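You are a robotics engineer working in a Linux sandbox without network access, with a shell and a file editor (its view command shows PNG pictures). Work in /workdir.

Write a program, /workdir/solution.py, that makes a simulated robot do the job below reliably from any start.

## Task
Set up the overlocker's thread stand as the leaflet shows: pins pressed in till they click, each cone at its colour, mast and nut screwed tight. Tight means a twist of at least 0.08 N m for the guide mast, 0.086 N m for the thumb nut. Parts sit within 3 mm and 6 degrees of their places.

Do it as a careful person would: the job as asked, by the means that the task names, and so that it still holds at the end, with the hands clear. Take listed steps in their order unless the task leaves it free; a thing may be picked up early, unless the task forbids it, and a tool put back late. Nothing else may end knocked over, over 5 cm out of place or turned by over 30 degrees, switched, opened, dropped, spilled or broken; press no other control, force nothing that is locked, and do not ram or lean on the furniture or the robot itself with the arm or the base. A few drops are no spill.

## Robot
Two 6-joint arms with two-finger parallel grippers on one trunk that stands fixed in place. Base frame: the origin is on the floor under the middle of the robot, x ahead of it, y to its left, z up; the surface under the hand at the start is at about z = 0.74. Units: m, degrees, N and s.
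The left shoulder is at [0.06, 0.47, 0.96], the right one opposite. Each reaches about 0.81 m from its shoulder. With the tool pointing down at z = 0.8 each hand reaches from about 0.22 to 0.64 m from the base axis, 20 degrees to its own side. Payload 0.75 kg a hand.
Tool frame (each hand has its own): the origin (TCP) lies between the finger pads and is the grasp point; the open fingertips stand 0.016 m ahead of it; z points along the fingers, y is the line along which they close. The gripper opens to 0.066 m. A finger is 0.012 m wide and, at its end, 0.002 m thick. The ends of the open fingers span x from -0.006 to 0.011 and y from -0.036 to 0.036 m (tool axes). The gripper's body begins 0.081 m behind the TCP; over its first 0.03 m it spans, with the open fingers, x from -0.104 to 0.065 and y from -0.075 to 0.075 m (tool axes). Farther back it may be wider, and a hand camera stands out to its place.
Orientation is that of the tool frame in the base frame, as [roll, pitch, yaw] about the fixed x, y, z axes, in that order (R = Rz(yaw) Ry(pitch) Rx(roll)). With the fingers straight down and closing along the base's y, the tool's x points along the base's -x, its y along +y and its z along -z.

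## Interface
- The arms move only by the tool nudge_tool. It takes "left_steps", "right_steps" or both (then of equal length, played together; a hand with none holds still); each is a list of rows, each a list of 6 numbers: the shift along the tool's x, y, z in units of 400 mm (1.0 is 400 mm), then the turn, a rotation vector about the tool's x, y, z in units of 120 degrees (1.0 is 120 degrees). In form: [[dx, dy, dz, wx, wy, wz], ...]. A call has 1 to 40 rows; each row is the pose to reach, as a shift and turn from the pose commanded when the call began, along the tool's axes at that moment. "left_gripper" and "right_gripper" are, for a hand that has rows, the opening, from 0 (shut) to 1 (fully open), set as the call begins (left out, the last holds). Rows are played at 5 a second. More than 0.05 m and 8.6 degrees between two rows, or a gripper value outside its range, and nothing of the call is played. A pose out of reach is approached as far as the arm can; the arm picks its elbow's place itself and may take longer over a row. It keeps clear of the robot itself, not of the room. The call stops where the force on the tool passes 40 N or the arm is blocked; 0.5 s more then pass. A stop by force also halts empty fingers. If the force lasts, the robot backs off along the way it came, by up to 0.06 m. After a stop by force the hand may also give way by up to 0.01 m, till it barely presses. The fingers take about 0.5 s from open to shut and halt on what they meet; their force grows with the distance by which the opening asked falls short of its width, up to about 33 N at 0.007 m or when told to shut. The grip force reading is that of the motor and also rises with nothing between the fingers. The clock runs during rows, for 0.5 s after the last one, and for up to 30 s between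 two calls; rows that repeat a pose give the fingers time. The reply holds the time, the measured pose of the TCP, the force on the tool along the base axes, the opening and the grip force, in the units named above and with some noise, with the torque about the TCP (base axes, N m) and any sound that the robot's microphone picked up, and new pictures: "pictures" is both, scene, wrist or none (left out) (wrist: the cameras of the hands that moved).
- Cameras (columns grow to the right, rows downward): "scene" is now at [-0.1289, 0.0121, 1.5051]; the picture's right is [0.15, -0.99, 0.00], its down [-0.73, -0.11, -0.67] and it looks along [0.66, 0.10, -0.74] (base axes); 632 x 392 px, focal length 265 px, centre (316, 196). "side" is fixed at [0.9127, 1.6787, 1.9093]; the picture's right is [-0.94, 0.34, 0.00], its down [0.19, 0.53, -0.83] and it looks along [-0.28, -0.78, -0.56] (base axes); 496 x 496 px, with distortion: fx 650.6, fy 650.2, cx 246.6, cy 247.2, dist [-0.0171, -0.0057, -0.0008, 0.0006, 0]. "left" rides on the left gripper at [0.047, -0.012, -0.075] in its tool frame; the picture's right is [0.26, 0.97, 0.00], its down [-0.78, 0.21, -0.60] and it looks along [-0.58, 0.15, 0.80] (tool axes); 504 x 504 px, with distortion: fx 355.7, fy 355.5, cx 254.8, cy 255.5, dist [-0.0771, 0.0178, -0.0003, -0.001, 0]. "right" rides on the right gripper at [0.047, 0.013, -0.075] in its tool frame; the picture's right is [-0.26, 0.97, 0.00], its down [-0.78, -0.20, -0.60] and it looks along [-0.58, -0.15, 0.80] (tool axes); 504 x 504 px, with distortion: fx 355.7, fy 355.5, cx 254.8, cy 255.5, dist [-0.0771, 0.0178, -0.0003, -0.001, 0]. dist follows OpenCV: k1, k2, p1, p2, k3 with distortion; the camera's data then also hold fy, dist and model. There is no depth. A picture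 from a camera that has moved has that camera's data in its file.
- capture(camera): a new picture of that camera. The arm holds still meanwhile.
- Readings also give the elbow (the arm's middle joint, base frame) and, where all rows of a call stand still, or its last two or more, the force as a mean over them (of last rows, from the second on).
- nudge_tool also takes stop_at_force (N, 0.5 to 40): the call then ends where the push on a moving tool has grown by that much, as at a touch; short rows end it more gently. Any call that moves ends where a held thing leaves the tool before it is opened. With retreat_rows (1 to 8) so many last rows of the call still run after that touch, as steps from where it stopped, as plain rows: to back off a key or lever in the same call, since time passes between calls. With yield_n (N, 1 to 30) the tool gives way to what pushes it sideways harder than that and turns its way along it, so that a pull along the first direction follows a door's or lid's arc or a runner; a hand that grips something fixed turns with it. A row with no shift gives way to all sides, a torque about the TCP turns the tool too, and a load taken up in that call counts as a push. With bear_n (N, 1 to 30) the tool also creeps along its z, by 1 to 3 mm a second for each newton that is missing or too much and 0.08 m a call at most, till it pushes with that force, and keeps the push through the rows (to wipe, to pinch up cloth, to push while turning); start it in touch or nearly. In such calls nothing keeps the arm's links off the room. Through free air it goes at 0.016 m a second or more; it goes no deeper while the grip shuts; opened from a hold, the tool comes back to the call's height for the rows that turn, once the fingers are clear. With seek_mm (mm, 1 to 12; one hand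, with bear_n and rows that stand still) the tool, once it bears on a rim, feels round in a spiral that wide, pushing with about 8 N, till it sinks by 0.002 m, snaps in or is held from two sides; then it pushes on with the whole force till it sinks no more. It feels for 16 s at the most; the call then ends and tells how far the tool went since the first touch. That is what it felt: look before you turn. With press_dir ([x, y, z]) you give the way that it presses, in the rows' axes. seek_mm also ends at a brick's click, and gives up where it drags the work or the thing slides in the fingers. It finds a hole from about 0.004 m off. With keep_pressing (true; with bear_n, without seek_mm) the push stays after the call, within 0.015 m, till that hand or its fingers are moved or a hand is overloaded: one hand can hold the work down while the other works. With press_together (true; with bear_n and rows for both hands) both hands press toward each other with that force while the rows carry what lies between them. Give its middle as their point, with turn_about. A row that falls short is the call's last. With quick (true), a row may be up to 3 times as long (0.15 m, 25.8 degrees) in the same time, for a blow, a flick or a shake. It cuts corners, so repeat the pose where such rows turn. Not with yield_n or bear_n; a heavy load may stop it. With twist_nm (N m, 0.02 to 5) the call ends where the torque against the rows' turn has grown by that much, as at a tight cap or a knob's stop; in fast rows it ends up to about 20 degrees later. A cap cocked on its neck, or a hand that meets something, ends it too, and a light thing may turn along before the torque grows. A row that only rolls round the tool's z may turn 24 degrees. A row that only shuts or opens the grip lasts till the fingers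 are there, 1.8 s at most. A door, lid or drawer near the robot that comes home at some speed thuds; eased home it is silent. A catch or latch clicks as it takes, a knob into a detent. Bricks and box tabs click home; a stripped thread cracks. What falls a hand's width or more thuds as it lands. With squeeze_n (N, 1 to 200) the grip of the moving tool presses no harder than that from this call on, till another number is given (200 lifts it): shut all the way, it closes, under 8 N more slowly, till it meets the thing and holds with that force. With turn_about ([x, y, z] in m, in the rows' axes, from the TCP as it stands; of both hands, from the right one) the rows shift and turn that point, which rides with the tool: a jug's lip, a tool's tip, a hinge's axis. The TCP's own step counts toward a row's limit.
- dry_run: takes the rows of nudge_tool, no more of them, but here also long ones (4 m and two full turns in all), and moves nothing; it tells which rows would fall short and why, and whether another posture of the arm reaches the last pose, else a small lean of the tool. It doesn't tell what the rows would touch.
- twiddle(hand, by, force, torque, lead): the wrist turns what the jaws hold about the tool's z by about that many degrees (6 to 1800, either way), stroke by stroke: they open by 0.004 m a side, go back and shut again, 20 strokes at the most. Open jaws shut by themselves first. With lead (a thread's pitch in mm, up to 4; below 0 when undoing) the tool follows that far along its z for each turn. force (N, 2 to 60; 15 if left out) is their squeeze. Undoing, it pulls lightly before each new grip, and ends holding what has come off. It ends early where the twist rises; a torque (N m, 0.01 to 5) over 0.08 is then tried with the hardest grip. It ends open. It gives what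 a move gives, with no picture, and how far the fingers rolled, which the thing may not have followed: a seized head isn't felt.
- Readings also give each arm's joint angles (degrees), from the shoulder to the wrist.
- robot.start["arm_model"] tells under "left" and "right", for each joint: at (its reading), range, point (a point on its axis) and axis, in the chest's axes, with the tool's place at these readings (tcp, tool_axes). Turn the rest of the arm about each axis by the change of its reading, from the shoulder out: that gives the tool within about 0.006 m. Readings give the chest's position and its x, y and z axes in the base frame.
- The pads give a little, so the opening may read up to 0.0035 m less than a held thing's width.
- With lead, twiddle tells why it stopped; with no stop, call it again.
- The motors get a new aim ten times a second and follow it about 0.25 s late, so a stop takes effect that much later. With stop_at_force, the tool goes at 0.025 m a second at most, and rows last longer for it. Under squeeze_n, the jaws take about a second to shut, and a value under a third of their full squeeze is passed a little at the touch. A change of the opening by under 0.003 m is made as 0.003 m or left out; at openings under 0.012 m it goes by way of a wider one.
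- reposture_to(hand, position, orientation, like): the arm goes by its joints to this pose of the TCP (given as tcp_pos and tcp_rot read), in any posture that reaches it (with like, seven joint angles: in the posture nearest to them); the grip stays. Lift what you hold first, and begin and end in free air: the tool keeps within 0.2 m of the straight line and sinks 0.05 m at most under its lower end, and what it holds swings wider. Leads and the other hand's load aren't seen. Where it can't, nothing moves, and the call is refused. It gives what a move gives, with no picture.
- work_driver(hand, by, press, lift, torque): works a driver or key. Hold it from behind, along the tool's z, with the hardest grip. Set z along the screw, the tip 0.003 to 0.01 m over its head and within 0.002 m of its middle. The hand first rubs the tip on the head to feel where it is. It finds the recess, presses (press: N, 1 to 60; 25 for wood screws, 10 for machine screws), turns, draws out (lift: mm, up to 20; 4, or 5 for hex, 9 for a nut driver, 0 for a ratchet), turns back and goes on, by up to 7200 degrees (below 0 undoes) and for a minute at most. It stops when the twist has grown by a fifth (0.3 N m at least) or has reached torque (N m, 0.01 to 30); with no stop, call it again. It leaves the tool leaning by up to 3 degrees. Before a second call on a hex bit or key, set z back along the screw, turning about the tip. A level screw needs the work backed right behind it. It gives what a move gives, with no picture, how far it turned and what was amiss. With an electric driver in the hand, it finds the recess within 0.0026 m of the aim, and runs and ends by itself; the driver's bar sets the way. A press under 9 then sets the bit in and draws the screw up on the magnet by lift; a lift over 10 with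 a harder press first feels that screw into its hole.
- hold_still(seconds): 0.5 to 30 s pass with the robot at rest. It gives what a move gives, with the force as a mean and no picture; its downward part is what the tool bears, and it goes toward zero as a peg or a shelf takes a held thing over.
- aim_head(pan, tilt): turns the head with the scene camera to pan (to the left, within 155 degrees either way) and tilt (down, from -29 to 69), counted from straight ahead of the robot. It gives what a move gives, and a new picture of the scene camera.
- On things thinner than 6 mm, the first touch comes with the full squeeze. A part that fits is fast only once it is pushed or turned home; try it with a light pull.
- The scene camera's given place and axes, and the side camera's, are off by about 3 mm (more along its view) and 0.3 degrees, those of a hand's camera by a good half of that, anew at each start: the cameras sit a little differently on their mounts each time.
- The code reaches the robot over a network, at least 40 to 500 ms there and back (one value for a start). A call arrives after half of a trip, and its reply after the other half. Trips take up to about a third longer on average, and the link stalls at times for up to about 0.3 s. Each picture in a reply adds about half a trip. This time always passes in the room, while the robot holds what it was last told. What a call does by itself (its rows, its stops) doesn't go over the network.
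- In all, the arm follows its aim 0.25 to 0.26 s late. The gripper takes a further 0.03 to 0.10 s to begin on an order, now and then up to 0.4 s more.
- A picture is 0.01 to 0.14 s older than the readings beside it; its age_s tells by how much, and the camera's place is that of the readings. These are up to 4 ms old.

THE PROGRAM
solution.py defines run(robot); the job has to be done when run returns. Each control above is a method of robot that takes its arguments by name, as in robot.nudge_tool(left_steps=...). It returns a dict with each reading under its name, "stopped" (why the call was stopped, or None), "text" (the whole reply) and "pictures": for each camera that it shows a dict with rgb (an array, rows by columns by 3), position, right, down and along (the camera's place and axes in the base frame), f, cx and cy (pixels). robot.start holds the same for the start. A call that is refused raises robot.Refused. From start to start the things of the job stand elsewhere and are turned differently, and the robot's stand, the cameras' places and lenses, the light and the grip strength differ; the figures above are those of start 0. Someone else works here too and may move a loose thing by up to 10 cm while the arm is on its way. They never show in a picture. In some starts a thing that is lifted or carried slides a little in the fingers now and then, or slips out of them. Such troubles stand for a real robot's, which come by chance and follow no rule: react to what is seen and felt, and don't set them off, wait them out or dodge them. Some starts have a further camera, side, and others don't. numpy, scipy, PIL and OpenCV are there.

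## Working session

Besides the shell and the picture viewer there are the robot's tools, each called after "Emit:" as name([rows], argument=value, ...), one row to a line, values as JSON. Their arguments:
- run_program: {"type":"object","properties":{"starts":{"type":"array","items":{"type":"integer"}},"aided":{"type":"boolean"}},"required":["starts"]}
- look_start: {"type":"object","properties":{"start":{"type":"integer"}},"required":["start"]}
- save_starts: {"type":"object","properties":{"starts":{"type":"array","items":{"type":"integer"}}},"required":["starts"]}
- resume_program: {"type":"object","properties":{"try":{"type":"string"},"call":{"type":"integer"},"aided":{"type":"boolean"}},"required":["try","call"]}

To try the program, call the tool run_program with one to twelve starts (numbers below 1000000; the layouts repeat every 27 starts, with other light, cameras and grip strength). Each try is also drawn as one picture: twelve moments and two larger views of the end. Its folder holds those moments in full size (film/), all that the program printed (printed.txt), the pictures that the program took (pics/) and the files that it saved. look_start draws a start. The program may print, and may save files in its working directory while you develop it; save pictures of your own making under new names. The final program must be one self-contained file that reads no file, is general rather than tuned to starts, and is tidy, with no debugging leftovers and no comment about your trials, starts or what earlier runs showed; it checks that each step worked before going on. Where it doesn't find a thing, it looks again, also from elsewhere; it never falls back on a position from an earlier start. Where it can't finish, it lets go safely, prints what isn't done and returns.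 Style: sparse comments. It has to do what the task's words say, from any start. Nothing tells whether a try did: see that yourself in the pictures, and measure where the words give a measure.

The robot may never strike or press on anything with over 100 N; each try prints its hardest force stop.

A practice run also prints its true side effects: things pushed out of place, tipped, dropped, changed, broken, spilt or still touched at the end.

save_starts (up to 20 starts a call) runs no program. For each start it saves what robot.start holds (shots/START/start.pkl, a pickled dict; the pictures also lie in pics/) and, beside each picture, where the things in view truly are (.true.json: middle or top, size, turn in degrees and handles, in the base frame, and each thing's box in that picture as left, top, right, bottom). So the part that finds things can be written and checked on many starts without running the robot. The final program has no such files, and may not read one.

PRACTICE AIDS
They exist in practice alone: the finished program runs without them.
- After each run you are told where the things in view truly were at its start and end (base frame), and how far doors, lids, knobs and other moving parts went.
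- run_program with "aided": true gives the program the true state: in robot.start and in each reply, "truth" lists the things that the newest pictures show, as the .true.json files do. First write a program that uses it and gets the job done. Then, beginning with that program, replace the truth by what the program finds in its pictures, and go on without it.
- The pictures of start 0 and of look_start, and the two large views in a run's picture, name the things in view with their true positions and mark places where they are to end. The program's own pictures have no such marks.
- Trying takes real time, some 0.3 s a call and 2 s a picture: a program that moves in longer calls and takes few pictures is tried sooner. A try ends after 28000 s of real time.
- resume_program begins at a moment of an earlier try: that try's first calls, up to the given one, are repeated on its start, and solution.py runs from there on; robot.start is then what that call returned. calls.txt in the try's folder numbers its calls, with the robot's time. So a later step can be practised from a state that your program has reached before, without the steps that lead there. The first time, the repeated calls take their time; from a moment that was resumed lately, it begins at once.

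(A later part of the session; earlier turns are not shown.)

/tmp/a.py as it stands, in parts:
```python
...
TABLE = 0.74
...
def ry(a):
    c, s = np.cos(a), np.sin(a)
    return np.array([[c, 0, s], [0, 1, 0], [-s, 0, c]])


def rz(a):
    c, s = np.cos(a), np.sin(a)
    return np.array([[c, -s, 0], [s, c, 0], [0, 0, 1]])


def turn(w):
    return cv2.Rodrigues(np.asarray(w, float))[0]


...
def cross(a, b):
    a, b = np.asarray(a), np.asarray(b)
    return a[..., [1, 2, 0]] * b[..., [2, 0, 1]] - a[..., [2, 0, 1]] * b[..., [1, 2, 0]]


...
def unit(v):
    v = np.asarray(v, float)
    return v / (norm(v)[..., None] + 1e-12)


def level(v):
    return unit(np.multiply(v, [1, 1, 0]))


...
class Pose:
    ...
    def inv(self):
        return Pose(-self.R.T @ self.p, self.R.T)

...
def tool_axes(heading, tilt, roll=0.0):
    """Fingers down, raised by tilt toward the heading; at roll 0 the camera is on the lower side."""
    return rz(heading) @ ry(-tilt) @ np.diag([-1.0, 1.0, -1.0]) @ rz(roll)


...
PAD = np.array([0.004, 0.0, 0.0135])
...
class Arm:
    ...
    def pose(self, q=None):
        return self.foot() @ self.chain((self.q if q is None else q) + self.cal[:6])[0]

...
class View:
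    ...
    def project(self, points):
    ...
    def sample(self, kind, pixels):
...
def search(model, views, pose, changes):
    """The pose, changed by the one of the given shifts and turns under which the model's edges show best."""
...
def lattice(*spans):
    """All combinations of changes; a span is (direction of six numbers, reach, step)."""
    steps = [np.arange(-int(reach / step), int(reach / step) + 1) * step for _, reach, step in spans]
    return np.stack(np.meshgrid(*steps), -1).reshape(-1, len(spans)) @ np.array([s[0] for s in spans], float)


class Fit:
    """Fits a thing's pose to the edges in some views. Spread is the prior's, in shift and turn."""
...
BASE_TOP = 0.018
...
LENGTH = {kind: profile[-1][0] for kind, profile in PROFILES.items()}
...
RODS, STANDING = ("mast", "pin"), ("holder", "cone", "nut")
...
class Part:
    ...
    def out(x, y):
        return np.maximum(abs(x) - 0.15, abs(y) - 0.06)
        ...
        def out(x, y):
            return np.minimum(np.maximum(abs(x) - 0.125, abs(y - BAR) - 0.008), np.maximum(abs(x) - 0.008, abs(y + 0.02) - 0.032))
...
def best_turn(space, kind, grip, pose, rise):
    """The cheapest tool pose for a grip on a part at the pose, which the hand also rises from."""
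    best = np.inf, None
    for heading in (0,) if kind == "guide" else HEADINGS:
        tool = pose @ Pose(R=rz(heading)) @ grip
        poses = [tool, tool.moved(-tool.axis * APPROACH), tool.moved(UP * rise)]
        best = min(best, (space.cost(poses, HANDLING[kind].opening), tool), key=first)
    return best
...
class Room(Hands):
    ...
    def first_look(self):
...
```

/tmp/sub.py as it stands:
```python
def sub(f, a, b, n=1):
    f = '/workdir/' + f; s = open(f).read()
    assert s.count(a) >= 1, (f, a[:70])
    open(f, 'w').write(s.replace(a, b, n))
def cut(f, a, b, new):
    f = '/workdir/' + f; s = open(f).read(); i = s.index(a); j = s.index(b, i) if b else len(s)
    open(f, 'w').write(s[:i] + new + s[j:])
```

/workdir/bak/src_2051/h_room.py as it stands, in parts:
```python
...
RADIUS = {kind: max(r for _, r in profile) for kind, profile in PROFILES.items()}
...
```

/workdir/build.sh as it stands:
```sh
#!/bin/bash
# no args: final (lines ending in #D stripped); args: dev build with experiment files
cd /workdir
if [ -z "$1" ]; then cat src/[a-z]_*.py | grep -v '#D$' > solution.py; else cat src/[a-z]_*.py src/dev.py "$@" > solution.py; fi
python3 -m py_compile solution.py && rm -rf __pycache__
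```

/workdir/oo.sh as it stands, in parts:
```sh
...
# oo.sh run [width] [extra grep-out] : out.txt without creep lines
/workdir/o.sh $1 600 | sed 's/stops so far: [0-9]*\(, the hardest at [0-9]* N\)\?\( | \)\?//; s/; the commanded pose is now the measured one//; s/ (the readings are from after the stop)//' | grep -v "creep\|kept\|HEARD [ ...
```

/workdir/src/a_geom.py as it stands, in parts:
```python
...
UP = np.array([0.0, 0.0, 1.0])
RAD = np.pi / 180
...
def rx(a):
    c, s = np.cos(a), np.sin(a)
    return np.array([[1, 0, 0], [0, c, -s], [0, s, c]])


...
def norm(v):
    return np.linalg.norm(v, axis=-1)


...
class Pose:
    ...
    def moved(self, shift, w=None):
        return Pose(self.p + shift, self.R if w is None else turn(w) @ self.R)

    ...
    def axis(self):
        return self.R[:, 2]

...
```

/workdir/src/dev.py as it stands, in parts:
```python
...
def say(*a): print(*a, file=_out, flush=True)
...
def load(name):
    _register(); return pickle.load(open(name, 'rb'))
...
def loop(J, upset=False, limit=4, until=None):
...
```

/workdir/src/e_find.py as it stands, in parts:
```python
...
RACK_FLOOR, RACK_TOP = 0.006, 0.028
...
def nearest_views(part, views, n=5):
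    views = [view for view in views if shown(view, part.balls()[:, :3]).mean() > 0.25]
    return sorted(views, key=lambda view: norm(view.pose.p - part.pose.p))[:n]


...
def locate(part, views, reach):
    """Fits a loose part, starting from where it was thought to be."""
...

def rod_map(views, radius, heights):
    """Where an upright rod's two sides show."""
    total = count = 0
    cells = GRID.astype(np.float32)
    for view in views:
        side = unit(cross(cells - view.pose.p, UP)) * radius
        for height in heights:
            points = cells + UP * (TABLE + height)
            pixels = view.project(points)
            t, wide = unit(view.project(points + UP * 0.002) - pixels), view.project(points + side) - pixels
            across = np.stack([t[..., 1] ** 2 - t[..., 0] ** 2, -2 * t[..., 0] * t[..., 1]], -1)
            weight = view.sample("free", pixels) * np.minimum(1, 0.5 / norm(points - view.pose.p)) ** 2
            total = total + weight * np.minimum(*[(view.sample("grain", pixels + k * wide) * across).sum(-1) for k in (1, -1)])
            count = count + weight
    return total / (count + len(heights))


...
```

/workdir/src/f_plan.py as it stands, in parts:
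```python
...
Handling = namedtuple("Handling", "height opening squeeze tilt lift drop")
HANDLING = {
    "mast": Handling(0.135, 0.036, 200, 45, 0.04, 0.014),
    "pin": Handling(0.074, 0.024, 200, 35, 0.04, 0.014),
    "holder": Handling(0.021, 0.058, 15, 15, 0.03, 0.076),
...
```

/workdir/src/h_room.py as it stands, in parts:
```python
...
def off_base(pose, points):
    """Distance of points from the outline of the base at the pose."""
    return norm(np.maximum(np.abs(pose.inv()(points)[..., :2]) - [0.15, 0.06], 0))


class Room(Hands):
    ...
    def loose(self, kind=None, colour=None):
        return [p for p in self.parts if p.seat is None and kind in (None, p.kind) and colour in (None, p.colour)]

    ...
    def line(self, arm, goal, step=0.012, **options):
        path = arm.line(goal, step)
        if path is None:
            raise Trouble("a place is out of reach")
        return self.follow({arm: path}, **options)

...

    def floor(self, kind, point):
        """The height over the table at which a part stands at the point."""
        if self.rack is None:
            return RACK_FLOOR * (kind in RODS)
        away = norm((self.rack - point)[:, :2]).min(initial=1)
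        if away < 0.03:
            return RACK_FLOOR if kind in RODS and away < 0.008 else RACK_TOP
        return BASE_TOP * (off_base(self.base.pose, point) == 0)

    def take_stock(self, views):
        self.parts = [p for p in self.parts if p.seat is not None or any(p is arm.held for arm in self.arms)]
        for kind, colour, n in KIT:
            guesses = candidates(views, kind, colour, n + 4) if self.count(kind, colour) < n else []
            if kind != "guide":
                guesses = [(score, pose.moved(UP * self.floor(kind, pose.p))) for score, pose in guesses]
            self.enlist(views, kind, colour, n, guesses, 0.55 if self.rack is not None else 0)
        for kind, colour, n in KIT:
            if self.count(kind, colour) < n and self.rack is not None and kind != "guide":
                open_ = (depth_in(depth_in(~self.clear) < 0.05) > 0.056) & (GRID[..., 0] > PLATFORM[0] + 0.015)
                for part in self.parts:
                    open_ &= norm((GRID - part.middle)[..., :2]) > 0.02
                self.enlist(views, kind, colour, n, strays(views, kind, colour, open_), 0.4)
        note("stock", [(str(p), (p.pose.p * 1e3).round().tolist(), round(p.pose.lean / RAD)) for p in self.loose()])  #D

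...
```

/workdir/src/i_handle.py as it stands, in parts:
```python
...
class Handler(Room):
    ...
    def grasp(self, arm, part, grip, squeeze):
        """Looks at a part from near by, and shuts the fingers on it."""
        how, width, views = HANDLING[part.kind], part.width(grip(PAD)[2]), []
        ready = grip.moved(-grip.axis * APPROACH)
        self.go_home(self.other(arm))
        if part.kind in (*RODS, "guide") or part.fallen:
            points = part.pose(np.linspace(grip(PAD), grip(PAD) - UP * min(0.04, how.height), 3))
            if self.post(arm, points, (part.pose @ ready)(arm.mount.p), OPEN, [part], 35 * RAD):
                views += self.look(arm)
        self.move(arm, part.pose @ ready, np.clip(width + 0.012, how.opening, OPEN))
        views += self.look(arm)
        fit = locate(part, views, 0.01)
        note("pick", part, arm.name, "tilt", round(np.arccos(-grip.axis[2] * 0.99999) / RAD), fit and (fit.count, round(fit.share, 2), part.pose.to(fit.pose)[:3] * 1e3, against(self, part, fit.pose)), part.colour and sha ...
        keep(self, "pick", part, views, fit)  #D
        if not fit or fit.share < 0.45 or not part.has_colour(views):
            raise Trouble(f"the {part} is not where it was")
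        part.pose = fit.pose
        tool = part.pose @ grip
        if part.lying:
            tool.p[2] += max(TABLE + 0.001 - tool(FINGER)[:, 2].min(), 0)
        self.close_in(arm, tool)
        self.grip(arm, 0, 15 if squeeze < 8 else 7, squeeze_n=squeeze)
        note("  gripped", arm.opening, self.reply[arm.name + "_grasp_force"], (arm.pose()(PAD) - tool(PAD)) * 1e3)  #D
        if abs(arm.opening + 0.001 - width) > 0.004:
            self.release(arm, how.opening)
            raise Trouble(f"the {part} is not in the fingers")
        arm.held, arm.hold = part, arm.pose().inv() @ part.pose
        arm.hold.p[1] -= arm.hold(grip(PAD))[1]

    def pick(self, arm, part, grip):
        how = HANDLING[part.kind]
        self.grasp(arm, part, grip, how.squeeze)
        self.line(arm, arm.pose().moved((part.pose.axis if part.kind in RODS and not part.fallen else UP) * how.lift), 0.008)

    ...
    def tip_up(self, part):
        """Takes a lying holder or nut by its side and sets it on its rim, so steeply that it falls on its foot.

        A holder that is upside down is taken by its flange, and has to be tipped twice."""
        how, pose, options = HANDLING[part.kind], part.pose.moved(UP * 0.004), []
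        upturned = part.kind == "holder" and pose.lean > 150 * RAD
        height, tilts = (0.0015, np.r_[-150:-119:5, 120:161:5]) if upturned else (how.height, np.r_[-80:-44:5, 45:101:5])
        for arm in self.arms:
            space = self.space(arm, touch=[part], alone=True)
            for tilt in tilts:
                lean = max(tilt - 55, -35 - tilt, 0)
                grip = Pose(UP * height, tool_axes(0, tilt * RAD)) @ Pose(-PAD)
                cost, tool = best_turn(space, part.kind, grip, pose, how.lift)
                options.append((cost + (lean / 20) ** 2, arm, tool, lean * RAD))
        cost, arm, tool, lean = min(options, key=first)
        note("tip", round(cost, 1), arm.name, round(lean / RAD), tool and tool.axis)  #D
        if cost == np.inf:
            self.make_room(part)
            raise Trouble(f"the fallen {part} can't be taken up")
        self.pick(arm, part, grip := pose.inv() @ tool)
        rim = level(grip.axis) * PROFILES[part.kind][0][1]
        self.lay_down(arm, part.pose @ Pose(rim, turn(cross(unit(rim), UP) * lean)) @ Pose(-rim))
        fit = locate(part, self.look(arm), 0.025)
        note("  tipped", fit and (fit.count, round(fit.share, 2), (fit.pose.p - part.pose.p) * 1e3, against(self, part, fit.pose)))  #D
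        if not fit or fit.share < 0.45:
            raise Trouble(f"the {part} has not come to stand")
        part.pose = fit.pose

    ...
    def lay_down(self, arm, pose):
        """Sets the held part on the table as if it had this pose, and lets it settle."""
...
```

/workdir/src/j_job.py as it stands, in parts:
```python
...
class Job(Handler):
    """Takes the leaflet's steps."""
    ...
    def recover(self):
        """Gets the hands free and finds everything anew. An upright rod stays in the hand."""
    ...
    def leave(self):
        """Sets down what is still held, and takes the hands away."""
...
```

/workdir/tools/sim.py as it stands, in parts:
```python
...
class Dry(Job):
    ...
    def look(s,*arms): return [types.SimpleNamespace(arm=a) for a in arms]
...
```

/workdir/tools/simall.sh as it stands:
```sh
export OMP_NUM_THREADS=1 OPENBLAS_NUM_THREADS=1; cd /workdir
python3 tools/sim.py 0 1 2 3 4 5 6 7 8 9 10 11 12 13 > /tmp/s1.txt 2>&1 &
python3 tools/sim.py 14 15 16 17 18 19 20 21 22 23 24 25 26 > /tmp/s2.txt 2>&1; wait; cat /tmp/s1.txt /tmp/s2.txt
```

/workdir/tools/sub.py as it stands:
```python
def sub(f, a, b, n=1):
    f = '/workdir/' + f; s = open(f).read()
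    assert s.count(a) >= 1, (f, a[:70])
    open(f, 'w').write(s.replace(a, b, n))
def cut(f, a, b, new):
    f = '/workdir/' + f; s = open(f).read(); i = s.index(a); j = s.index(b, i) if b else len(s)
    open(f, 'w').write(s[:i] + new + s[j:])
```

```bash
cd /workdir && grep -n "def unit" -A3 src/a_geom.py && python3 - <<'E'
import sys; sys.path.insert(0,'tools')
from sub import *
f='src/h_room.py'
cut(f,'    def floor(self, kind, point):','    def take_stock','''    def floors(self, kind, point):
        """The heights over the table at which a part may stand at the point. The rack is loose and may have moved."""
        if self.rack is None:
            return {RACK_FLOOR * (kind in RODS)}
        floor = RACK_TOP if norm((self.rack - point)[:, :2]).min(initial=1) < 0.03 else BASE_TOP * (off_base(self.base.pose, point) == 0)
        return {floor, RACK_FLOOR} if kind in RODS else {floor}

''')
sub(f,"guesses = [(score, pose.moved(UP * self.floor(kind, pose.p))) for score, pose in guesses]","guesses = [(score, pose.moved(UP * floor)) for score, pose in guesses for floor in self.floors(kind, pose.p)]")
sub(f,'''                part.pose = fit.pose
                found.append''','''                part.pose = turned_as_seen(part, fit.pose, views)
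                found.append''')
f='src/e_find.py'
sub(f,'''def rod_map(''','''def turned_as_seen(part, pose, views):
    """A nut's outline is much the same either way up. Returns the pose, turned over if the hole in its foot says so."""
    if part.kind != "nut" or abs(pose.axis[2]) < 0.98:
        return pose
    over = pose @ Pose(UP * LENGTH["nut"], rx(np.pi))
    top = max(pose.p, over.p, key=lambda end: end[2]) + lattice((X, 0.004, 0.001), (Y, 0.004, 0.001))[:, :3]
    reds = [view.sample("rgb", view.project(top))[:, 0] + 1 for view in nearest_views(part, views)]
    hole = np.median([red.min() / np.percentile(red, 80) for red in reds]) < 0.7
    return pose if hole == (pose.axis[2] < 0) else over


def rod_map(''')
f='src/i_handle.py'
sub(f,'''        A holder that is upside down is taken by its flange, and has to be tipped twice."""''','''        One that is upside down is taken near its foot, and has to be tipped twice."""''')
sub(f,'''        upturned = part.kind == "holder" and pose.lean > 150 * RAD
        height, tilts = (0.0015, np.r_[-150:-119:5, 120:161:5]) if upturned else (how.height, np.r_[-80:-44:5, 45:101:5])
''','''        height, tilts = how.height, np.r_[-80:-44:5, 45:101:5]
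        if pose.lean > 150 * RAD:
            height, tilts = {"holder": 0.0015, "nut": 0.009}[part.kind], np.r_[-150:-119:5, 120:161:5]
''')
sub(f,"fit = locate(part, self.look(arm), 0.025)","fit = locate(part, views := self.look(arm), 0.025)")
sub(f,'''has not come to stand")
        part.pose = fit.pose''','''has not come to stand")
        part.pose = turned_as_seen(part, fit.pose, views)''')
f='src/f_plan.py'
sub(f,"Handling(0.135, 0.036, 200, 45, 0.04, 0.014)","Handling(0.135, 0.036, 200, 45, 0.06, 0.014)")
sub(f,"Handling(0.074, 0.024, 200, 35, 0.04, 0.014)","Handling(0.074, 0.024, 200, 35, 0.06, 0.014)")
E
grep -n "\.floor(" src/*.py tools/rooms.py tools/sim.py
cat > /tmp/st.py <<'E'
import sys,re,glob; sys.path.insert(0,'/workdir/tools')
import off
from off import *
off.note=lambda *a:None
def show(J): return [(p.kind[0],*(p.pose.p*1e3).round().astype(int).tolist(),round(p.pose.lean/RAD)) for p in sorted(J.loose(),key=lambda p:(p.kind,p.pose.p[1])) if p.kind in('pin','mast','nut')]
for f in sys.argv[1:]:
    J,views=load('/workdir/runs/'+f); a=show(J); t=time.time(); J.take_stock(views); b=show(J)
    print(f,'%.0fs'%(time.time()-t),'same' if a==b else '\n   was %s\n   now %s'%(a,b),flush=True)
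E
export OMP_NUM_THREADS=1 OPENBLAS_NUM_THREADS=1
(python3 /tmp/st.py $(cd runs; ls 076_start91/round*.pkl | head -4) 076_start93/round{302,977,1148,1348}.pkl > /tmp/a1.txt 2>&1 & python3 /tmp/st.py 076_start96/round{914,1126,1146}.pkl $(cd runs; ls 071_start84/round93.pkl 071_start87/round54.pkl 071_start86/round314.pkl; ls 058_start7[56]/round*.pkl | head -3) > /tmp/a2.txt 2>&1; wait); cat /tmp/a1.txt /tmp/a2.txt | cut -c1-220
```

```text
57:def unit(v):
58-    v = np.asarray(v, float)
59-    return v / (norm(v)[..., None] + 1e-12)
60-
076_start91/round251.pkl 6s 
   was [('n', 338, -210, 740, 0), ('p', 444, 199, 758, 90)]
   now [('n', 338, -210, 740, 0), ('p', 590, 358, 746, 0), ('p', 608, 393, 746, 0), ('p', 628, 429, 746, 1), ('p', 646, 464, 746, 0)]
076_start91/round255.pkl 7s 
   was [('n', 338, -210, 740, 0), ('p', 444, 199, 758, 90)]
   now [('n', 338, -210, 740, 0), ('p', 590, 358, 746, 0), ('p', 608, 393, 746, 1), ('p', 627, 429, 746, 0), ('p', 645, 464, 746, 1)]
076_start91/round259.pkl 8s 
   was [('n', 339, -209, 740, 0), ('p', 400, 153, 759, 90)]
   now [('n', 339, -209, 740, 0), ('p', 590, 358, 746, 0), ('p', 608, 394, 746, 0), ('p', 628, 430, 746, 0), ('p', 645, 464, 746, 1)]
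076_start91/round293.pkl 6s 
   was [('n', 338, -209, 739, 0), ('p', 464, 216, 758, 91), ('p', 224, 669, 740, 4)]
   now [('n', 338, -209, 739, 0), ('p', 590, 358, 746, 0), ('p', 608, 394, 746, 0), ('p', 628, 430, 746, 1), ('p', 646, 464, 746, 0)]
076_start93/round302.pkl 6s same
076_start93/round977.pkl 1s 
   was [('n', 458, -28, 758, 0)]
   now [('n', 458, -28, 778, 180)]
076_start93/round1148.pkl 1s 
   was [('n', 390, -138, 739, 0)]
   now [('n', 390, -138, 759, 180)]
076_start93/round1348.pkl 1s 
   was [('n', 308, -140, 739, 0)]
   now [('n', 308, -140, 759, 180)]
076_start96/round914.pkl 1s 
   was [('n', 369, -139, 739, 0)]
   now [('n', 369, -139, 759, 180)]
076_start96/round1126.pkl 3s same
076_start96/round1146.pkl 1s 
   was [('n', 282, -152, 739, 0)]
   now [('n', 282, -152, 759, 180)]
071_start84/round93.pkl 7s same
071_start86/round314.pkl 4s same
071_start87/round54.pkl 8s same
058_start75/round303.pkl 6s same
058_start75/round439.pkl 4s same
058_start76/round203.pkl 8s 
   was [('n', 597, -499, 740, 0), ('p', 449, 350, 746, 0), ('p', 449, 390, 746, 0), ('p', 448, 430, 746, 0)]
   now [('n', 597, -499, 740, 0), ('p', 351, -244, 743, 89), ('p', 449, 350, 746, 0), ('p', 449, 390, 746, 0), ('p', 448, 430, 746, 0)]
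```

```bash
cd /workdir && cat /tmp/s1.txt /tmp/s2.txt > /tmp/s_old.txt; timeout 570 bash tools/simall.sh > /dev/null 2>&1; cat /tmp/s1.txt /tmp/s2.txt | awk '{o=$1; for(i=3;i<=NF;i++) if($i ~ /^[mp][0-9]|^A[mp]|!!/) {split($i,a,"/"); o=o" "a[1]}; print o}' > /tmp/n.txt; awk '{o=$1; for(i=3;i<=NF;i++) if($i ~ /^[mp][0-9]|^A[mp]|!!/) {split($i,a,"/"); o=o" "a[1]}; print o}' /tmp/s_old.txt > /tmp/o.txt; wc -l /tmp/n.txt /tmp/o.txt; paste -d'|' /tmp/o.txt /tmp/n.txt | column -t -s'|'
```

```text
  18 /tmp/n.txt
  21 /tmp/o.txt
  39 total
bash: column: command not found
```

```bash
cd /workdir && pkill -f tools/sim.py; cat /tmp/s1.txt /tmp/s2.txt | awk '{print $1,$NF}' | tr '\n' ';'; echo; python3 - <<'E'
o={l.split()[0]:l.strip() for l in open('/tmp/o.txt')}
for l in open('/tmp/n.txt'): print('%-50s | %s'%(o.get(l.split()[0],'')[:48],l.strip()[:90]))
E
```

```text
0 44s;1 72s;2 88s;3 100s;4 42s;5 35s;6 61s;7 34s;8 34s;9 46s;14 39s;15 84s;16 61s;17 100s;18 58s;19 92s;20 62s;21 35s;
0 m1l35 p1l25 p1l25 p1l25 p0l25                    | 0 m1l35 p1l25 p1l25 p1l25 p0l25
1 m2l45 p1l35 p1l25 p1l25 p1l35                    | 1 m2r55 p1l35 p1l25 p1l25 p2l35
2 m1l35 p2l45 p1l25 p1l25 p0l25                    | 2 m1l35 p2l45 p1l25 p1l25 p0l25
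3 m1l35 p4l55 p1l35 p1l35 p0l35                    | 3 m1l45 p4l55 p1l35 p1l35 p0l25
4 m1l35 p1l25 p1l15 p1l25 p0l25                    | 4 m1l35 p1l25 p1l15 p1l25 p0l25
5 m1l35 p1l25 p1l25 p1l25 p0l25                    | 5 m1l35 p1l25 p1l25 p1l25 p0l25
6 m1l35 p1l35 p1l25 p1l25 p1l25                    | 6 m1l35 p1l35 p1l25 p1l25 p1l25
7 m1l35 p1l15 p1l25 p1l25 p0l25                    | 7 m1l35 p1l15 p1l25 p1l25 p0l25
8 m1l35 p1l25 p1l35 p0l25 p0l35                    | 8 m1l45 p1l35 p1l35 p0l25 p0l25
9 m1l35 p1l25 p1l25 p1l25 p0l25                    | 9 m1l35 p1l25 p1l25 p1l25 p0l25
14 m1l35 p1l25 p1l25 p1l25 p0l25                   | 14 m1l35 p1l25 p1l25 p1l25 p0l25
15 m1l35 p3l55 p1l25 p1l25 p1l25                   | 15 m1l35 p3l55 p1l25 p1l25 p1l25
16 m1l35 p1l25 p1l25 p1l25 p0l25                   | 16 m1l35 p1l25 p1l25 p1l25 p0l25
17 m1l35 p2l35 p1l35 p1l25 p1l25                   | 17 m1l35 p2l35 p1l35 p1l25 p1l25
18 m1l35 p1l25 p1l25 p1l15 p1l25                   | 18 m1l35 p1l25 p1l25 p1l15 p1l25
19 m1l35 p3l35 p1l35 p1l25 p0l25                   | 19 m1l35 p3l35 p1l35 p1l25 p0l25
20 m1l35 p1l25 p1l25 p1l25 p0l25                   | 20 m1l35 p1l25 p1l25 p1l25 p0l25
21 m0l35 p1l35 p1l25 p0l25 p0l25                   | 21 m0l35 p1l35 p1l25 p0l25 p0l25
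```

```bash
cd /workdir && export OMP_NUM_THREADS=1 OPENBLAS_NUM_THREADS=1; (timeout 560 python3 tools/sim.py 10 11 12 13 26 > /tmp/s3.txt 2>&1 & timeout 560 python3 tools/sim.py 22 23 24 25 > /tmp/s4.txt 2>&1; wait); cat /tmp/s3.txt /tmp/s4.txt | awk '{o=$1; for(i=3;i<=NF;i++) if($i ~ /^[mp][0-9]|^A[mp]|!!/) {split($i,a,"/"); o=o" "a[1]}; print o}'
cat > tools/j8.py <<'E'
def side_grip(J, part, height, tilts):
    options = []
    pose = part.pose.moved(UP * 0.004 * part.lying)
    for arm in J.arms:
        space = J.space(arm, touch=[part], alone=True)
        for tilt in tilts:
            cost, tool = best_turn(space, part.kind, Pose(UP * height, tool_axes(0, tilt * RAD)) @ Pose(-PAD), pose, 0.03)
            options.append((cost, arm, tool, tilt))
    cost, arm, tool, tilt = min(options, key=first)
    return cost, arm, tool and pose.inv() @ tool
def nuts(J): return [(t['centre'], t['tilt']) for t in tr0(J) if t['name'] == 'thumb nut']
def tr0(J): return J.robot.capture(camera='scene')['truth']
def flip(J):
    part = J.loose('nut')[0]
    cost, arm, grip = side_grip(J, part, 0.012, (55,))
    say('FLIP1', cost); J.pick(arm, part, grip)
    rim = level(grip.axis) * 0.015
    J.lay_down(arm, part.pose @ Pose(rim, turn(cross(unit(rim), UP) * 88 * RAD)) @ Pose(-rim))
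    J.recover(); part = J.loose('nut')[0]
    say('FLIP lying', nuts(J), part.pose.lean / RAD)
    if part.lying:
        cost, arm, grip = side_grip(J, part, 0.009, (-135, -130, -125, 145, 150))
        say('FLIP2', cost); J.pick(arm, part, grip)
        J.lay_down(arm, part.pose @ Pose(UP * 0.02, rx(np.pi)))
        J.recover()
    say('FLIPPED', nuts(J), J.loose('nut')[0].pose.lean / RAD)
def main(robot):
    J = Job(robot); J.first_look()
    try: flip(J)
    except Trouble as t: say('FLIP trouble', t); J.recover()
    loop(J, limit=7, until=lambda words: 'stand' not in words)
    say('END', nuts(J), J.loose('nut')[0].pose.lean / RAD); J.leave()
E
./build.sh tools/j8.py
```

```text
10 m1l35 p2l35 p1l25 p0l25 p0l25
11 m1l35 p1l35 p1l25 p1l25 p1l25
12 m1l35 p1l25 p1l25 p1l25 p0l25
13 m1l35 p1l25 p1l35 p0l25 p0l25
26 m1l35 p1l35 p1l35 p1l25 p0l25
22 m1l35 p1l15 p1l25 p1l25 p1l35
23 m1l35 p2l35 p1l35 p1l25 p1l25
24 m1l35 p1l25 p1l25 p1l25 p0l25
25 m1l35 p1l25 p1l15 p1l25 p1l25
```

Emit:
run_program(starts=[0,9,13], aided=true)

```text
start 0: the program ran to its end; ended at 414 s after 152 calls; force stops 0; side effects: none; picture: runs/077_start0/film.png
truly, at the start (base frame, m): stand base middle [0.416, 0.091, 0.756], turned -89.0 degrees; cone holder middle [0.255, 0.361, 0.757], turned 75.0 degrees; overlock cone middle [0.638, -0.231, 0.792], turned 67.0 degrees; cone holder middle [0.59, 0.125, 0.757], turned -62.0 degrees; overlock cone middle [0.37, -0.193, 0.792], turned -140.0 degrees; cone holder middle [0.271, 0.171, 0.757], turned -123.0 degrees; overlock cone middle [0.393, -0.352, 0.792], turned 162.0 degrees; cone holder middle [0.264, -0.054, 0.757], turned 76.0 degrees; overlock cone middle [0.516, -0.202, 0.792], turned 60.0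 degrees; thread guide middle [0.368, 0.443, 0.753], turned -85.0 degrees; spool pin middle [0.52, 0.47, 0.791], turned -62.0 degrees; spool pin middle [0.539, 0.435, 0.791], turned -62.0 degrees; spool pin middle [0.557, 0.399, 0.791], turned -62.0 degrees; spool pin middle [0.576, 0.364, 0.791], turned -62.0 degrees; guide mast middle [0.598, 0.322, 0.858], turned -62.0 degrees; thumb nut middle [0.274, -0.198, 0.75], turned 167.0 degrees
truly, at the end (base frame, m): stand base middle [0.416, 0.091, 0.756], turned -89.0 degrees; cone holder middle [0.255, 0.361, 0.757], turned 75.0 degrees; overlock cone middle [0.638, -0.231, 0.792], turned 67.0 degrees; cone holder middle [0.59, 0.125, 0.757], turned -62.0 degrees; overlock cone middle [0.37, -0.193, 0.792], turned -140.0 degrees; cone holder middle [0.271, 0.171, 0.757], turned -123.0 degrees; overlock cone middle [0.393, -0.352, 0.792], turned 162.0 degrees; cone holder middle [0.264, -0.054, 0.757], turned 76.0 degrees; overlock cone middle [0.516, -0.202, 0.792], turned 60.0 degrees; thread guide middle [0.368, 0.443, 0.753], turned -85.0 degrees; spool pin middle [0.52, 0.47, 0.791], turned -62.0 degrees; spool pin middle [0.539, 0.435, 0.791], turned -62.0 degrees; spool pin middle [0.557, 0.399, 0.791], turned -62.0 degrees; spool pin middle [0.576, 0.364, 0.791], turned -62.0 degrees; guide mast middle [0.598, 0.322, 0.858], turned -62.0 degrees; thumb nut middle [0.427, -0.249, 0.754], turned -125.0 degrees

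start 9: the program ran to its end; ended at 183 s after 67 calls; force stops 0; side effects: none; picture: runs/077_start9/film.png
truly, at the start (base frame, m): stand base middle [0.542, 0.031, 0.756], turned -83.0 degrees; cone holder middle [0.347, 0.198, 0.757], turned -145.0 degrees; overlock cone middle [0.697, -0.258, 0.792], turned 100.0 degrees; cone holder middle [0.344, 0.0, 0.757], turned -110.0 degrees; overlock cone middle [0.47, -0.213, 0.792], turned -68.0 degrees; cone holder middle [0.386, -0.101, 0.757], turned 59.0 degrees; overlock cone middle [0.399, -0.37, 0.792], turned -133.0 degrees; cone holder middle [0.363, -0.232, 0.757], turned 156.0 degrees; overlock cone middle [0.588, -0.269, 0.792], turned -177.0 degrees; thread guide middle [0.323, 0.386, 0.746], turned 98.0 degrees; spool pin middle [0.654, 0.437, 0.791], turned -102.0 degrees; spool pin middle [0.646, 0.398, 0.791], turned -102.0 degrees; spool pin middle [0.637, 0.358, 0.791], turned -102.0 degrees; spool pin middle [0.629, 0.319, 0.791], turned -102.0 degrees; guide mast middle [0.619, 0.272, 0.858], turned -102.0 degrees; thumb nut middle [0.306, -0.111, 0.75], turned -54.0 degrees
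truly, at the end (base frame, m): stand base middle [0.542, 0.031, 0.756], turned -83.0 degrees; cone holder middle [0.347, 0.198, 0.757], turned -145.0 degrees; overlock cone middle [0.697, -0.258, 0.792], turned 100.0 degrees; cone holder middle [0.344, 0.0, 0.757], turned -110.0 degrees; overlock cone middle [0.47, -0.213, 0.792], turned -68.0 degrees; cone holder middle [0.386, -0.101, 0.757], turned 59.0 degrees; overlock cone middle [0.399, -0.37, 0.792], turned -133.0 degrees; cone holder middle [0.363, -0.232, 0.757], turned 156.0 degrees; overlock cone middle [0.588, -0.269, 0.792], turned -177.0 degrees; thread guide middle [0.323, 0.386, 0.746], turned 98.0 degrees; spool pin middle [0.654, 0.437, 0.791], turned -102.0 degrees; spool pin middle [0.646, 0.398, 0.791], turned -102.0 degrees; spool pin middle [0.637, 0.358, 0.791], turned -102.0 degrees; spool pin middle [0.629, 0.319, 0.791], turned -102.0 degrees; guide mast middle [0.619, 0.272, 0.858], turned -102.0 degrees; thumb nut middle [0.299, -0.128, 0.755], turned 18.0 degrees

start 13: the program ran to its end; ended at 160 s after 50 calls; force stops 0; side effects: none; picture: runs/077_start13/film.png
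truly, at the start (base frame, m): stand base middle [0.524, -0.017, 0.756], turned -158.0 degrees; cone holder middle [0.331, 0.265, 0.757], turned -47.0 degrees; overlock cone middle [0.729, -0.409, 0.792], turned 77.0 degrees; cone holder middle [0.304, 0.168, 0.757], turned 82.0 degrees; overlock cone middle [0.431, -0.199, 0.792], turned -82.0 degrees; cone holder middle [0.288, -0.022, 0.757], turned 10.0 degrees; overlock cone middle [0.532, -0.451, 0.792], turned 95.0 degrees; cone holder middle [0.394, -0.333, 0.757], turned -152.0 degrees; overlock cone middle [0.595, -0.248, 0.792], turned 12.0 degrees; thread guide middle [0.446, 0.252, 0.758], turned -96.0 degrees; spool pin middle [0.556, 0.323, 0.791], turned -90.0 degrees; spool pin middle [0.555, 0.283, 0.791], turned -90.0 degrees; spool pin middle [0.555, 0.243, 0.791], turned -90.0 degrees; spool pin middle [0.555, 0.203, 0.791], turned -90.0 degrees; guide mast middle [0.554, 0.155, 0.858], turned -90.0 degrees; thumb nut middle [0.316, -0.28, 0.75], turned 122.0 degrees
truly, at the end (base frame, m): stand base middle [0.524, -0.017, 0.756], turned -158.0 degrees; cone holder middle [0.331, 0.265, 0.757], turned -47.0 degrees; overlock cone middle [0.729, -0.409, 0.792], turned 77.0 degrees; cone holder middle [0.304, 0.168, 0.757], turned 82.0 degrees; overlock cone middle [0.431, -0.199, 0.792], turned -82.0 degrees; cone holder middle [0.288, -0.022, 0.757], turned 10.0 degrees; overlock cone middle [0.532, -0.451, 0.792], turned 95.0 degrees; cone holder middle [0.394, -0.333, 0.757], turned -152.0 degrees; overlock cone middle [0.595, -0.248, 0.792], turned 12.0 degrees; thread guide middle [0.446, 0.252, 0.758], turned -96.0 degrees; spool pin middle [0.556, 0.323, 0.791], turned -90.0 degrees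; spool pin middle [0.555, 0.283, 0.791], turned -90.0 degrees; spool pin middle [0.555, 0.243, 0.791], turned -90.0 degrees; spool pin middle [0.555, 0.203, 0.791], turned -90.0 degrees; guide mast middle [0.554, 0.155, 0.858], turned -90.0 degrees; thumb nut middle [0.382, -0.221, 0.75], turned 120.0 degrees
```

```bash
cd /workdir; for s in 0 9 13; do echo "== $s"; grep -E "^(FLIP|STEP|TROUBLE|tip|pick|  tipped|  gripped|END|GIVE|DONE|Trace|[A-Za-z]*Error|.*Trouble:)|^stock" runs/077_start$s/out.txt | sed "s/^stock.*\(('nut'[^)]*)\).*/   \1/; s/np.float64//g" | cut -c1-170; done
```

```text
== 0
   ('nut', [276.0, -199.0, 739.0], 0)
FLIP1 9.15564691163184
pick nut right tilt 55 (35, (0.52), array([-0.69,  6.49, -0.09]), 'T:1.7,-7.4,z0.9,tilt0/0.0') None
  gripped 0.0288 33.0 [0.79 0.88 0.65]
   ('nut', [281.0, -132.0, 759.0], 180)
FLIP lying [([0.28, -0.131, 0.75], 180)] 179.99602158226807
FLIP2 0.08367205174688179
pick nut right tilt 150 (83, (0.66), array([-0.3 , -0.08,  0.09]), 'T:0.7,-0.3,z0.7,tilt180/178.7') None
  gripped 0.0285 32.6 [-1.41 -2.49  0.25]
   ('nut', [270.0, -154.0, 759.0], 180)
FLIPPED [([0.27, -0.153, 0.75], 180)] 179.99029344188455
STEP stand the nut up
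tip 19.4 right 85 [-0.07 -0.64 -0.77]
pick nut right tilt 140 (77, (0.61), array([0.44, 0.71, 1.59]), 'T:1.3,-0.9,z-0.6,tilt180/177.2') None
  gripped 0.0288 33.0 [0.19 0.04 0.57]
  tipped (20, (0.3), array([-11.3 ,  19.91,  -0.16]), 'T:0.8,1.1,z4.2,tilt90/0.0')
TROUBLE stand the nut up : the nut has not come to stand @ tip_up 128
   ('nut', [424.0, -247.0, 750.0], 8)
END [([0.427, -0.249, 0.754], 90)] 8.342416106440243
== 9
   ('nut', [307.0, -109.0, 739.0], 0)
FLIP1 13.30126763264927
pick nut right tilt 55 (40, (0.6), array([-0.45, -2.26,  0.43]), 'T:-0.5,2.5,z0.2,tilt0/0.0') None
  gripped 0.0284 22.6 [1.37 0.18 1.11]
   ('nut', [300.0, -128.0, 740.0], 0)
FLIP lying [([0.299, -0.128, 0.755], 90)] 0.0009843813912198739
FLIPPED [([0.299, -0.128, 0.755], 90)] 0.0009843813912198739
END [([0.299, -0.128, 0.755], 90)] 0.0009843813912198739
== 13
   ('nut', [317.0, -275.0, 740.0], 0)
FLIP1 5.945605170345053
pick nut right tilt 55 (0, (0.0), array([  9.19, -10.02,   0.  ]), 'T:57.1,68.4,z-0.3,tilt0/0.0') None
FLIP trouble the nut is not where it was
   ('nut', [383.0, -216.0, 740.0], 0)
END [([0.382, -0.221, 0.75], 0)] 0.002067985175647126
```

```bash
cd /workdir && cat > /tmp/nl.py <<'E'
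import sys,re,glob; sys.path.insert(0,'/workdir/tools')
import off
from off import *
off.note=lambda *a:None
for f in sys.argv[1:]:
    J,views=load('/workdir/runs/'+f); t=time.time(); p=J.loose('nut')
    if not p: print(f,'none'); continue
    c=p[0].middle; out=[]
    near=nearest_views(p[0],views)
    for floor in (0,):
      for lean in (0,90):
        best=(0,)
        tried=[]
        for yaw in range(0,360,15 if lean else 360):
            pose=Pose(c*[1,1,0]+UP*(TABLE+floor+(0.015 if lean else 0.01)),rz(yaw*RAD)@ry(lean*RAD))@Pose(-UP*0.01)
            tried.append((*search(p[0].model,near,pose,lattice((X,0.008,0.001),(Y,0.008,0.001))),yaw))
        pose,s,yaw=max(tried,key=lambda t:t[1]); fit=Fit(p[0].model,near,pose,np.array([.003,.003,.001,.03,.03,.2]),(3,2.5))
        out.append('lean %d yaw %d score %.3f share %.2f n %d'%(lean,yaw,s,fit.share,fit.count))
    print(f,'had %.0f'%(p[0].pose.lean/RAD),[round(norm(v.pose.p-c),2).item() for v in near],out,flush=True)
E
export OMP_NUM_THREADS=1 OPENBLAS_NUM_THREADS=1; python3 /tmp/nl.py $(cd runs; ls 077_start*/round*.pkl; ls 076_start97/round{397,750,8??,9??}.pkl 076_start92/round932.pkl 076_start96/round{645,914}.pkl) | cut -c1-230
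```

```text
077_start0/round104.pkl had 180 [0.46, 0.52, 0.62, 0.85] ['lean 0 yaw 0 score 0.592 share 0.72 n 195', 'lean 90 yaw 270 score 0.278 share 0.49 n 134']
077_start0/round149.pkl had 8 [0.39, 0.45, 0.49, 0.57, 0.57] ['lean 0 yaw 0 score 0.482 share 0.53 n 178', 'lean 90 yaw 150 score 0.460 share 0.74 n 257']
077_start0/round62.pkl had 180 [0.46, 0.47, 0.51, 0.53, 0.64] ['lean 0 yaw 0 score 0.638 share 0.69 n 233', 'lean 90 yaw 255 score 0.253 share 0.42 n 136']
077_start13/round47.pkl had 0 [0.39, 0.46, 0.56, 0.57, 0.58] ['lean 0 yaw 0 score 0.633 share 0.67 n 226', 'lean 90 yaw 30 score 0.264 share 0.44 n 145']
077_start9/round62.pkl had 0 [0.46, 0.53, 0.64, 0.83, 0.83] ['lean 0 yaw 0 score 0.527 share 0.57 n 193', 'lean 90 yaw 105 score 0.576 share 0.80 n 273']
076_start92/round932.pkl had 0 [0.42, 0.45, 0.46, 0.51, 0.54] ['lean 0 yaw 0 score 0.603 share 0.76 n 248', 'lean 90 yaw 75 score 0.289 share 0.45 n 150']
076_start96/round645.pkl had 0 [0.46, 0.47, 0.67, 0.98] ['lean 0 yaw 0 score 0.555 share 0.71 n 192', 'lean 90 yaw 75 score 0.322 share 0.34 n 92']
076_start96/round914.pkl had 0 [0.41, 0.47, 0.56, 0.57, 0.63] ['lean 0 yaw 0 score 0.491 share 0.58 n 178', 'lean 90 yaw 255 score 0.241 share 0.44 n 138']
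076_start97/round397.pkl had 0 [0.42, 0.47, 0.47, 0.55, 0.58] ['lean 0 yaw 0 score 0.583 share 0.69 n 221', 'lean 90 yaw 270 score 0.284 share 0.42 n 139']
076_start97/round750.pkl had 0 [0.42, 0.47, 0.47, 0.55, 0.58] ['lean 0 yaw 0 score 0.588 share 0.65 n 211', 'lean 90 yaw 270 score 0.274 share 0.44 n 145']
076_start97/round858.pkl had 28 [0.49, 0.57, 0.62, 0.69, 0.71] ['lean 0 yaw 0 score 0.399 share 0.36 n 121', 'lean 90 yaw 330 score 0.371 share 0.67 n 218']
076_start97/round885.pkl had 24 [0.49, 0.57, 0.62, 0.69, 0.71] ['lean 0 yaw 0 score 0.396 share 0.35 n 116', 'lean 90 yaw 330 score 0.361 share 0.67 n 219']
076_start97/round905.pkl had 15 [0.43, 0.44, 0.48, 0.56, 0.6] ['lean 0 yaw 0 score 0.350 share 0.42 n 124', 'lean 90 yaw 330 score 0.353 share 0.65 n 199']
076_start97/round931.pkl had 90 [0.47, 0.48, 0.56, 0.61, 0.69] ['lean 0 yaw 0 score 0.357 share 0.40 n 132', 'lean 90 yaw 330 score 0.374 share 0.65 n 210']
```

```bash
cd /workdir && python3 - <<'E'
import sys; sys.path.insert(0,'tools')
from sub import *
f='src/e_find.py'
cut(f,'def turned_as_seen','def rod_map','''def nut_pose(nut, fit, views, floor):
    """A nut's outline is much the same however it lies, so all ways are tried. Its foot is the end with the hole."""
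    views, fits, half = nearest_views(nut, views), [fit], LENGTH["nut"] / 2
    point, shifts = np.r_[fit.pose(UP * half)[:2], TABLE + floor], lattice((X, 0.008, 0.001), (Y, 0.008, 0.001))
    for height, turns in (half, [rz(0)]), (RADIUS["nut"], [rz(yaw * RAD) @ ry(np.pi / 2) for yaw in range(0, 360, 15)]):
        tried = [search(nut.model, views, Pose(point + UP * height, R) @ Pose(-UP * half), shifts) for R in turns]
        fits.append(Fit(nut.model, views, max(tried, key=lambda t: t[1])[0], np.array([0.003, 0.003, 0.001, 0.03, 0.03, 0.2]), (3, 2.5)))

    def plainness(pose):
        foot = pose(shifts[:, :3] / 2)
        reds = [view.sample("rgb", view.project(foot))[:, 0] + 1 for view in views if unit(pose.p - view.pose.p) @ pose.axis > 0.35]
        return np.median([red.min() / np.percentile(red, 80) for red in reds] or 0.7)

    pose = max(fits, key=lambda fit: fit.share).pose
    return min(pose, pose @ Pose(UP * 2 * half, rx(np.pi)), key=plainness)


''')
f='src/h_room.py'
sub(f,'''                part.pose = turned_as_seen(part, fit.pose, views)
''','''                part.pose = fit.pose
                if kind == "nut" and self.rack is not None:
                    part.pose = nut_pose(part, fit, views, *self.floors(kind, fit.pose.p))
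''')
f='src/i_handle.py'
sub(f,"part.pose = turned_as_seen(part, fit.pose, views)",'part.pose = nut_pose(part, fit, views, 0) if part.kind == "nut" else fit.pose')
E
cat > /tmp/nl2.py <<'E'
import sys,re,glob; sys.path.insert(0,'/workdir/tools')
import off
from off import *
off.note=lambda *a:None
tiles=[]
for f in sys.argv[2:]:
    J,views=load('/workdir/runs/'+f); t=time.time(); a=[round(p.pose.lean/RAD) for p in J.loose('nut')]
    J.parts=[p for p in J.parts if p.kind!='nut']
    for p in J.parts: p.seat=p.seat or Pose()
    J.take_stock(views); p=[p for p in J.parts if p.kind=='nut']
    if not p: print(f,a,'none'); continue
    p=p[0]; print(f[4:],a,'->',round(p.pose.lean/RAD),(p.middle*1e3).round(),'%.0fs'%(time.time()-t),flush=True)
    if 45<p.pose.lean/RAD<135:
        for v in nearest_views(p,views,4):
            u=v.project(p.middle).astype(int); im=cv2.resize(cv2.copyMakeBorder(v.rgb,25,25,25,25,0)[u[1]:u[1]+50,u[0]:u[0]+50],(150,150),interpolation=cv2.INTER_CUBIC)
            w=((v.project(p.pose([[0,0,0],[0,0,-0.012]]))-u+25)*3).astype(int); cv2.line(im,tuple(w[0].tolist()),tuple(w[1].tolist()),(0,255,255),1); tiles.append(im)
tiles+=[tiles[0]*0]*(-len(tiles)%8)
cv2.imwrite(sys.argv[1],np.vstack([np.hstack(tiles[i:i+8]) for i in range(0,len(tiles),8)])[...,::-1])
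E
export OMP_NUM_THREADS=1 OPENBLAS_NUM_THREADS=1; python3 /tmp/nl2.py /workdir/v/nl.png $(cd runs; ls 077_start*/round*.pkl; ls 076_start97/round{397,750,858,905}.pkl 076_start92/round932.pkl 076_start96/round{645,914,1126,1146}.pkl 076_start93/round{302,977,1148,1534}.pkl 071_start8[4569]/round*.pkl) | cut -c1-130
```

```text
start0/round104.pkl [180] -> 179 [ 270. -154.  749.] 1s
start0/round149.pkl [8] -> 91 [ 428. -250.  755.] 4s
start0/round62.pkl [180] -> 180 [ 281. -132.  749.] 1s
start13/round47.pkl [0] -> 0 [ 383. -216.  750.] 1s
start9/round62.pkl [0] -> 90 [ 300. -127.  754.] 1s
start84/round742.pkl [0] -> 1 [ 345. -462.  751.] 1s
start84/round93.pkl [0] -> 0 [ 345. -462.  751.] 1s
start85/round470.pkl [0] -> 0 [ 362. -218.  750.] 1s
start86/round314.pkl [0] -> 0 [ 284. -100.  749.] 1s
start89/round787.pkl [0] -> 0 [ 344. -399.  750.] 1s
start89/round936.pkl [0] -> 0 [ 343. -399.  750.] 1s
start92/round932.pkl [0] -> 1 [ 358. -334.  750.] 1s
start93/round1148.pkl [0] -> 180 [ 390. -138.  749.] 1s
start93/round1534.pkl [0] -> 180 [474. 123. 749.] 1s
start93/round302.pkl [0] -> 0 [ 376. -287.  751.] 1s
start93/round977.pkl [0] -> 180 [458. -28. 767.] 1s
start96/round1126.pkl [179] -> 179 [ 281. -152.  749.] 4s
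start96/round1146.pkl [0] -> 180 [ 282. -152.  749.] 1s
start96/round645.pkl [0] -> 1 [ 229. -304.  749.] 1s
start96/round914.pkl [0] -> 180 [ 369. -139.  749.] 1s
start97/round397.pkl [0] -> 0 [ 427. -318.  751.] 1s
start97/round750.pkl [0] -> 0 [ 427. -318.  750.] 1s
start97/round858.pkl [28] -> 90 [380. -70. 755.] 4s
start97/round905.pkl [15] -> 91 [380. -70. 755.] 5s
```

View /workdir/v/nl.png

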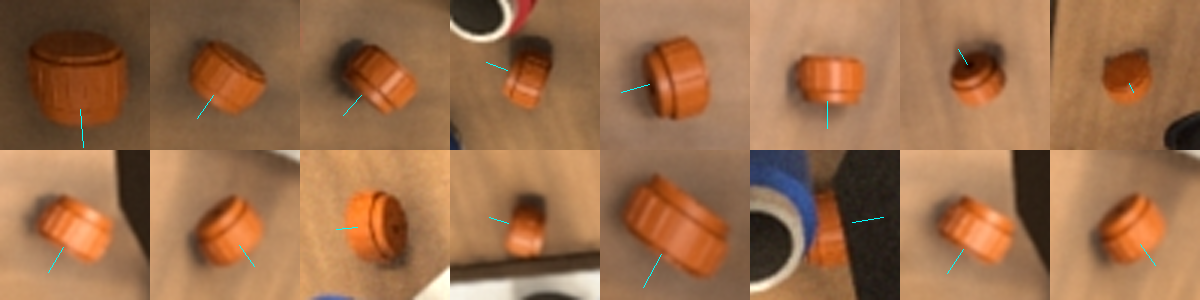

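```bash
cd /workdir && cat > /tmp/nl3.py <<'E'
import sys,re,glob; sys.path.insert(0,'/workdir/tools')
import off
from off import *
off.note=lambda *a:None
J,views=load('/workdir/runs/076_start97/round931.pkl'); print('worked',J.loose('nut')[0].pose.axis)
for n in 858,885,905,931:
    J,views=load('/workdir/runs/076_start97/round%d.pkl'%n); J.take_stock(views); p=J.loose('nut')[0]
    out=[]
    for pose in p.pose, p.pose@Pose(UP*.02,rx(np.pi)):
        foot=pose(lattice((X,.004,.001),(Y,.004,.001))[:,:3])
        out.append([(round(float(unit(pose.p-v.pose.p)@pose.axis),2),round(float((r:=v.sample('rgb',v.project(foot))[:,0]+1).min()/np.percentile(r,80)),2)) for v in nearest_views(p,views) if unit(pose.p-v.pose.p)@pose.axis>0.2])
    print(n,p.pose.axis,out)
E
OMP_NUM_THREADS=1 python3 /tmp/nl3.py
```

```text
worked [ 0.92 -0.39  0.01]
858 [-0.93  0.38 -0.01] [[], [(0.26, 0.86), (0.47, 0.77)]]
885 [ 0.92 -0.4   0.  ] [[(0.26, 0.86), (0.48, 0.68)], []]
905 [-0.91  0.41 -0.01] [[], [(0.24, 0.89), (0.47, 0.86)]]
931 [-0.92  0.39 -0.01] [[], [(0.26, 0.8), (0.47, 0.88)]]
```

```bash
cd /workdir && cat > /tmp/nl4.py <<'E'
import sys,re,glob; sys.path.insert(0,'/workdir/tools')
import off
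from off import *
off.note=lambda *a:None
for f in ['076_start97/round%d'%n for n in (858,885,905,931)]+['077_start0/round149','077_start9/round62','076_start96/round914','076_start96/round645','076_start93/round977','077_start13/round47']:
    J,views=load('/workdir/runs/%s.pkl'%f); J.take_stock(views); p=J.loose('nut')[0]
    out=[]; near=nearest_views(p,views)
    for pose in p.pose, p.pose@Pose(UP*.02,rx(np.pi)):
        fit=Fit(p.model,near,pose,np.array([.003,.003,.001,.03,.03,.2]),(3,2.5))
        foot=pose(lattice((X,.004,.001),(Y,.004,.001))[:,:3])
        out.append((fit.pose.axis.round(1).tolist(),round(float(fit.share),2),[round(float((r:=v.sample('rgb',v.project(foot))[:,0]+1).min()/np.percentile(r,80)),2) for v in near if unit(pose.p-v.pose.p)@pose.axis>0.35]))
    print(f[4:],out)
E
OMP_NUM_THREADS=1 python3 /tmp/nl4.py
```

```text
start97/round858 [([-0.9, 0.4, -0.0], 0.59, []), ([0.9, -0.3, 0.0], 0.69, [0.77])]
start97/round885 [([0.9, -0.3, 0.0], 0.71, [0.68]), ([-0.9, 0.4, -0.0], 0.61, [])]
start97/round905 [([-0.9, 0.4, -0.0], 0.58, []), ([0.9, -0.4, 0.0], 0.66, [0.86])]
start97/round931 [([-0.9, 0.4, -0.0], 0.58, []), ([0.9, -0.4, 0.0], 0.67, [0.88])]
start0/round149 [([-0.8, 0.6, -0.0], 0.7, []), ([0.8, -0.6, 0.0], 0.63, [0.92])]
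start9/round62 [([-0.3, 1.0, -0.0], 0.8, [0.69]), ([0.3, -1.0, -0.0], 0.73, [0.91, 0.92])]
start96/round914 [([-0.0, -0.0, -1.0], 0.64, [0.24, 0.43, 0.56, 0.58, 0.74]), ([0.0, 0.0, 1.0], 0.58, [])]
start96/round645 [([-0.0, 0.0, 1.0], 0.7, []), ([0.0, -0.0, -1.0], 0.65, [0.99, 0.98, 0.94, 0.62])]
start93/round977 [([0.0, -0.0, -1.0], 0.64, [0.35, 0.26, 0.97, 0.29, 0.42]), ([0.0, -0.0, 1.0], 0.59, [])]
start13/round47 [([0.0, -0.0, 1.0], 0.67, []), ([-0.0, 0.0, -1.0], 0.68, [0.97, 0.98, 0.98, 0.98, 0.98])]
```

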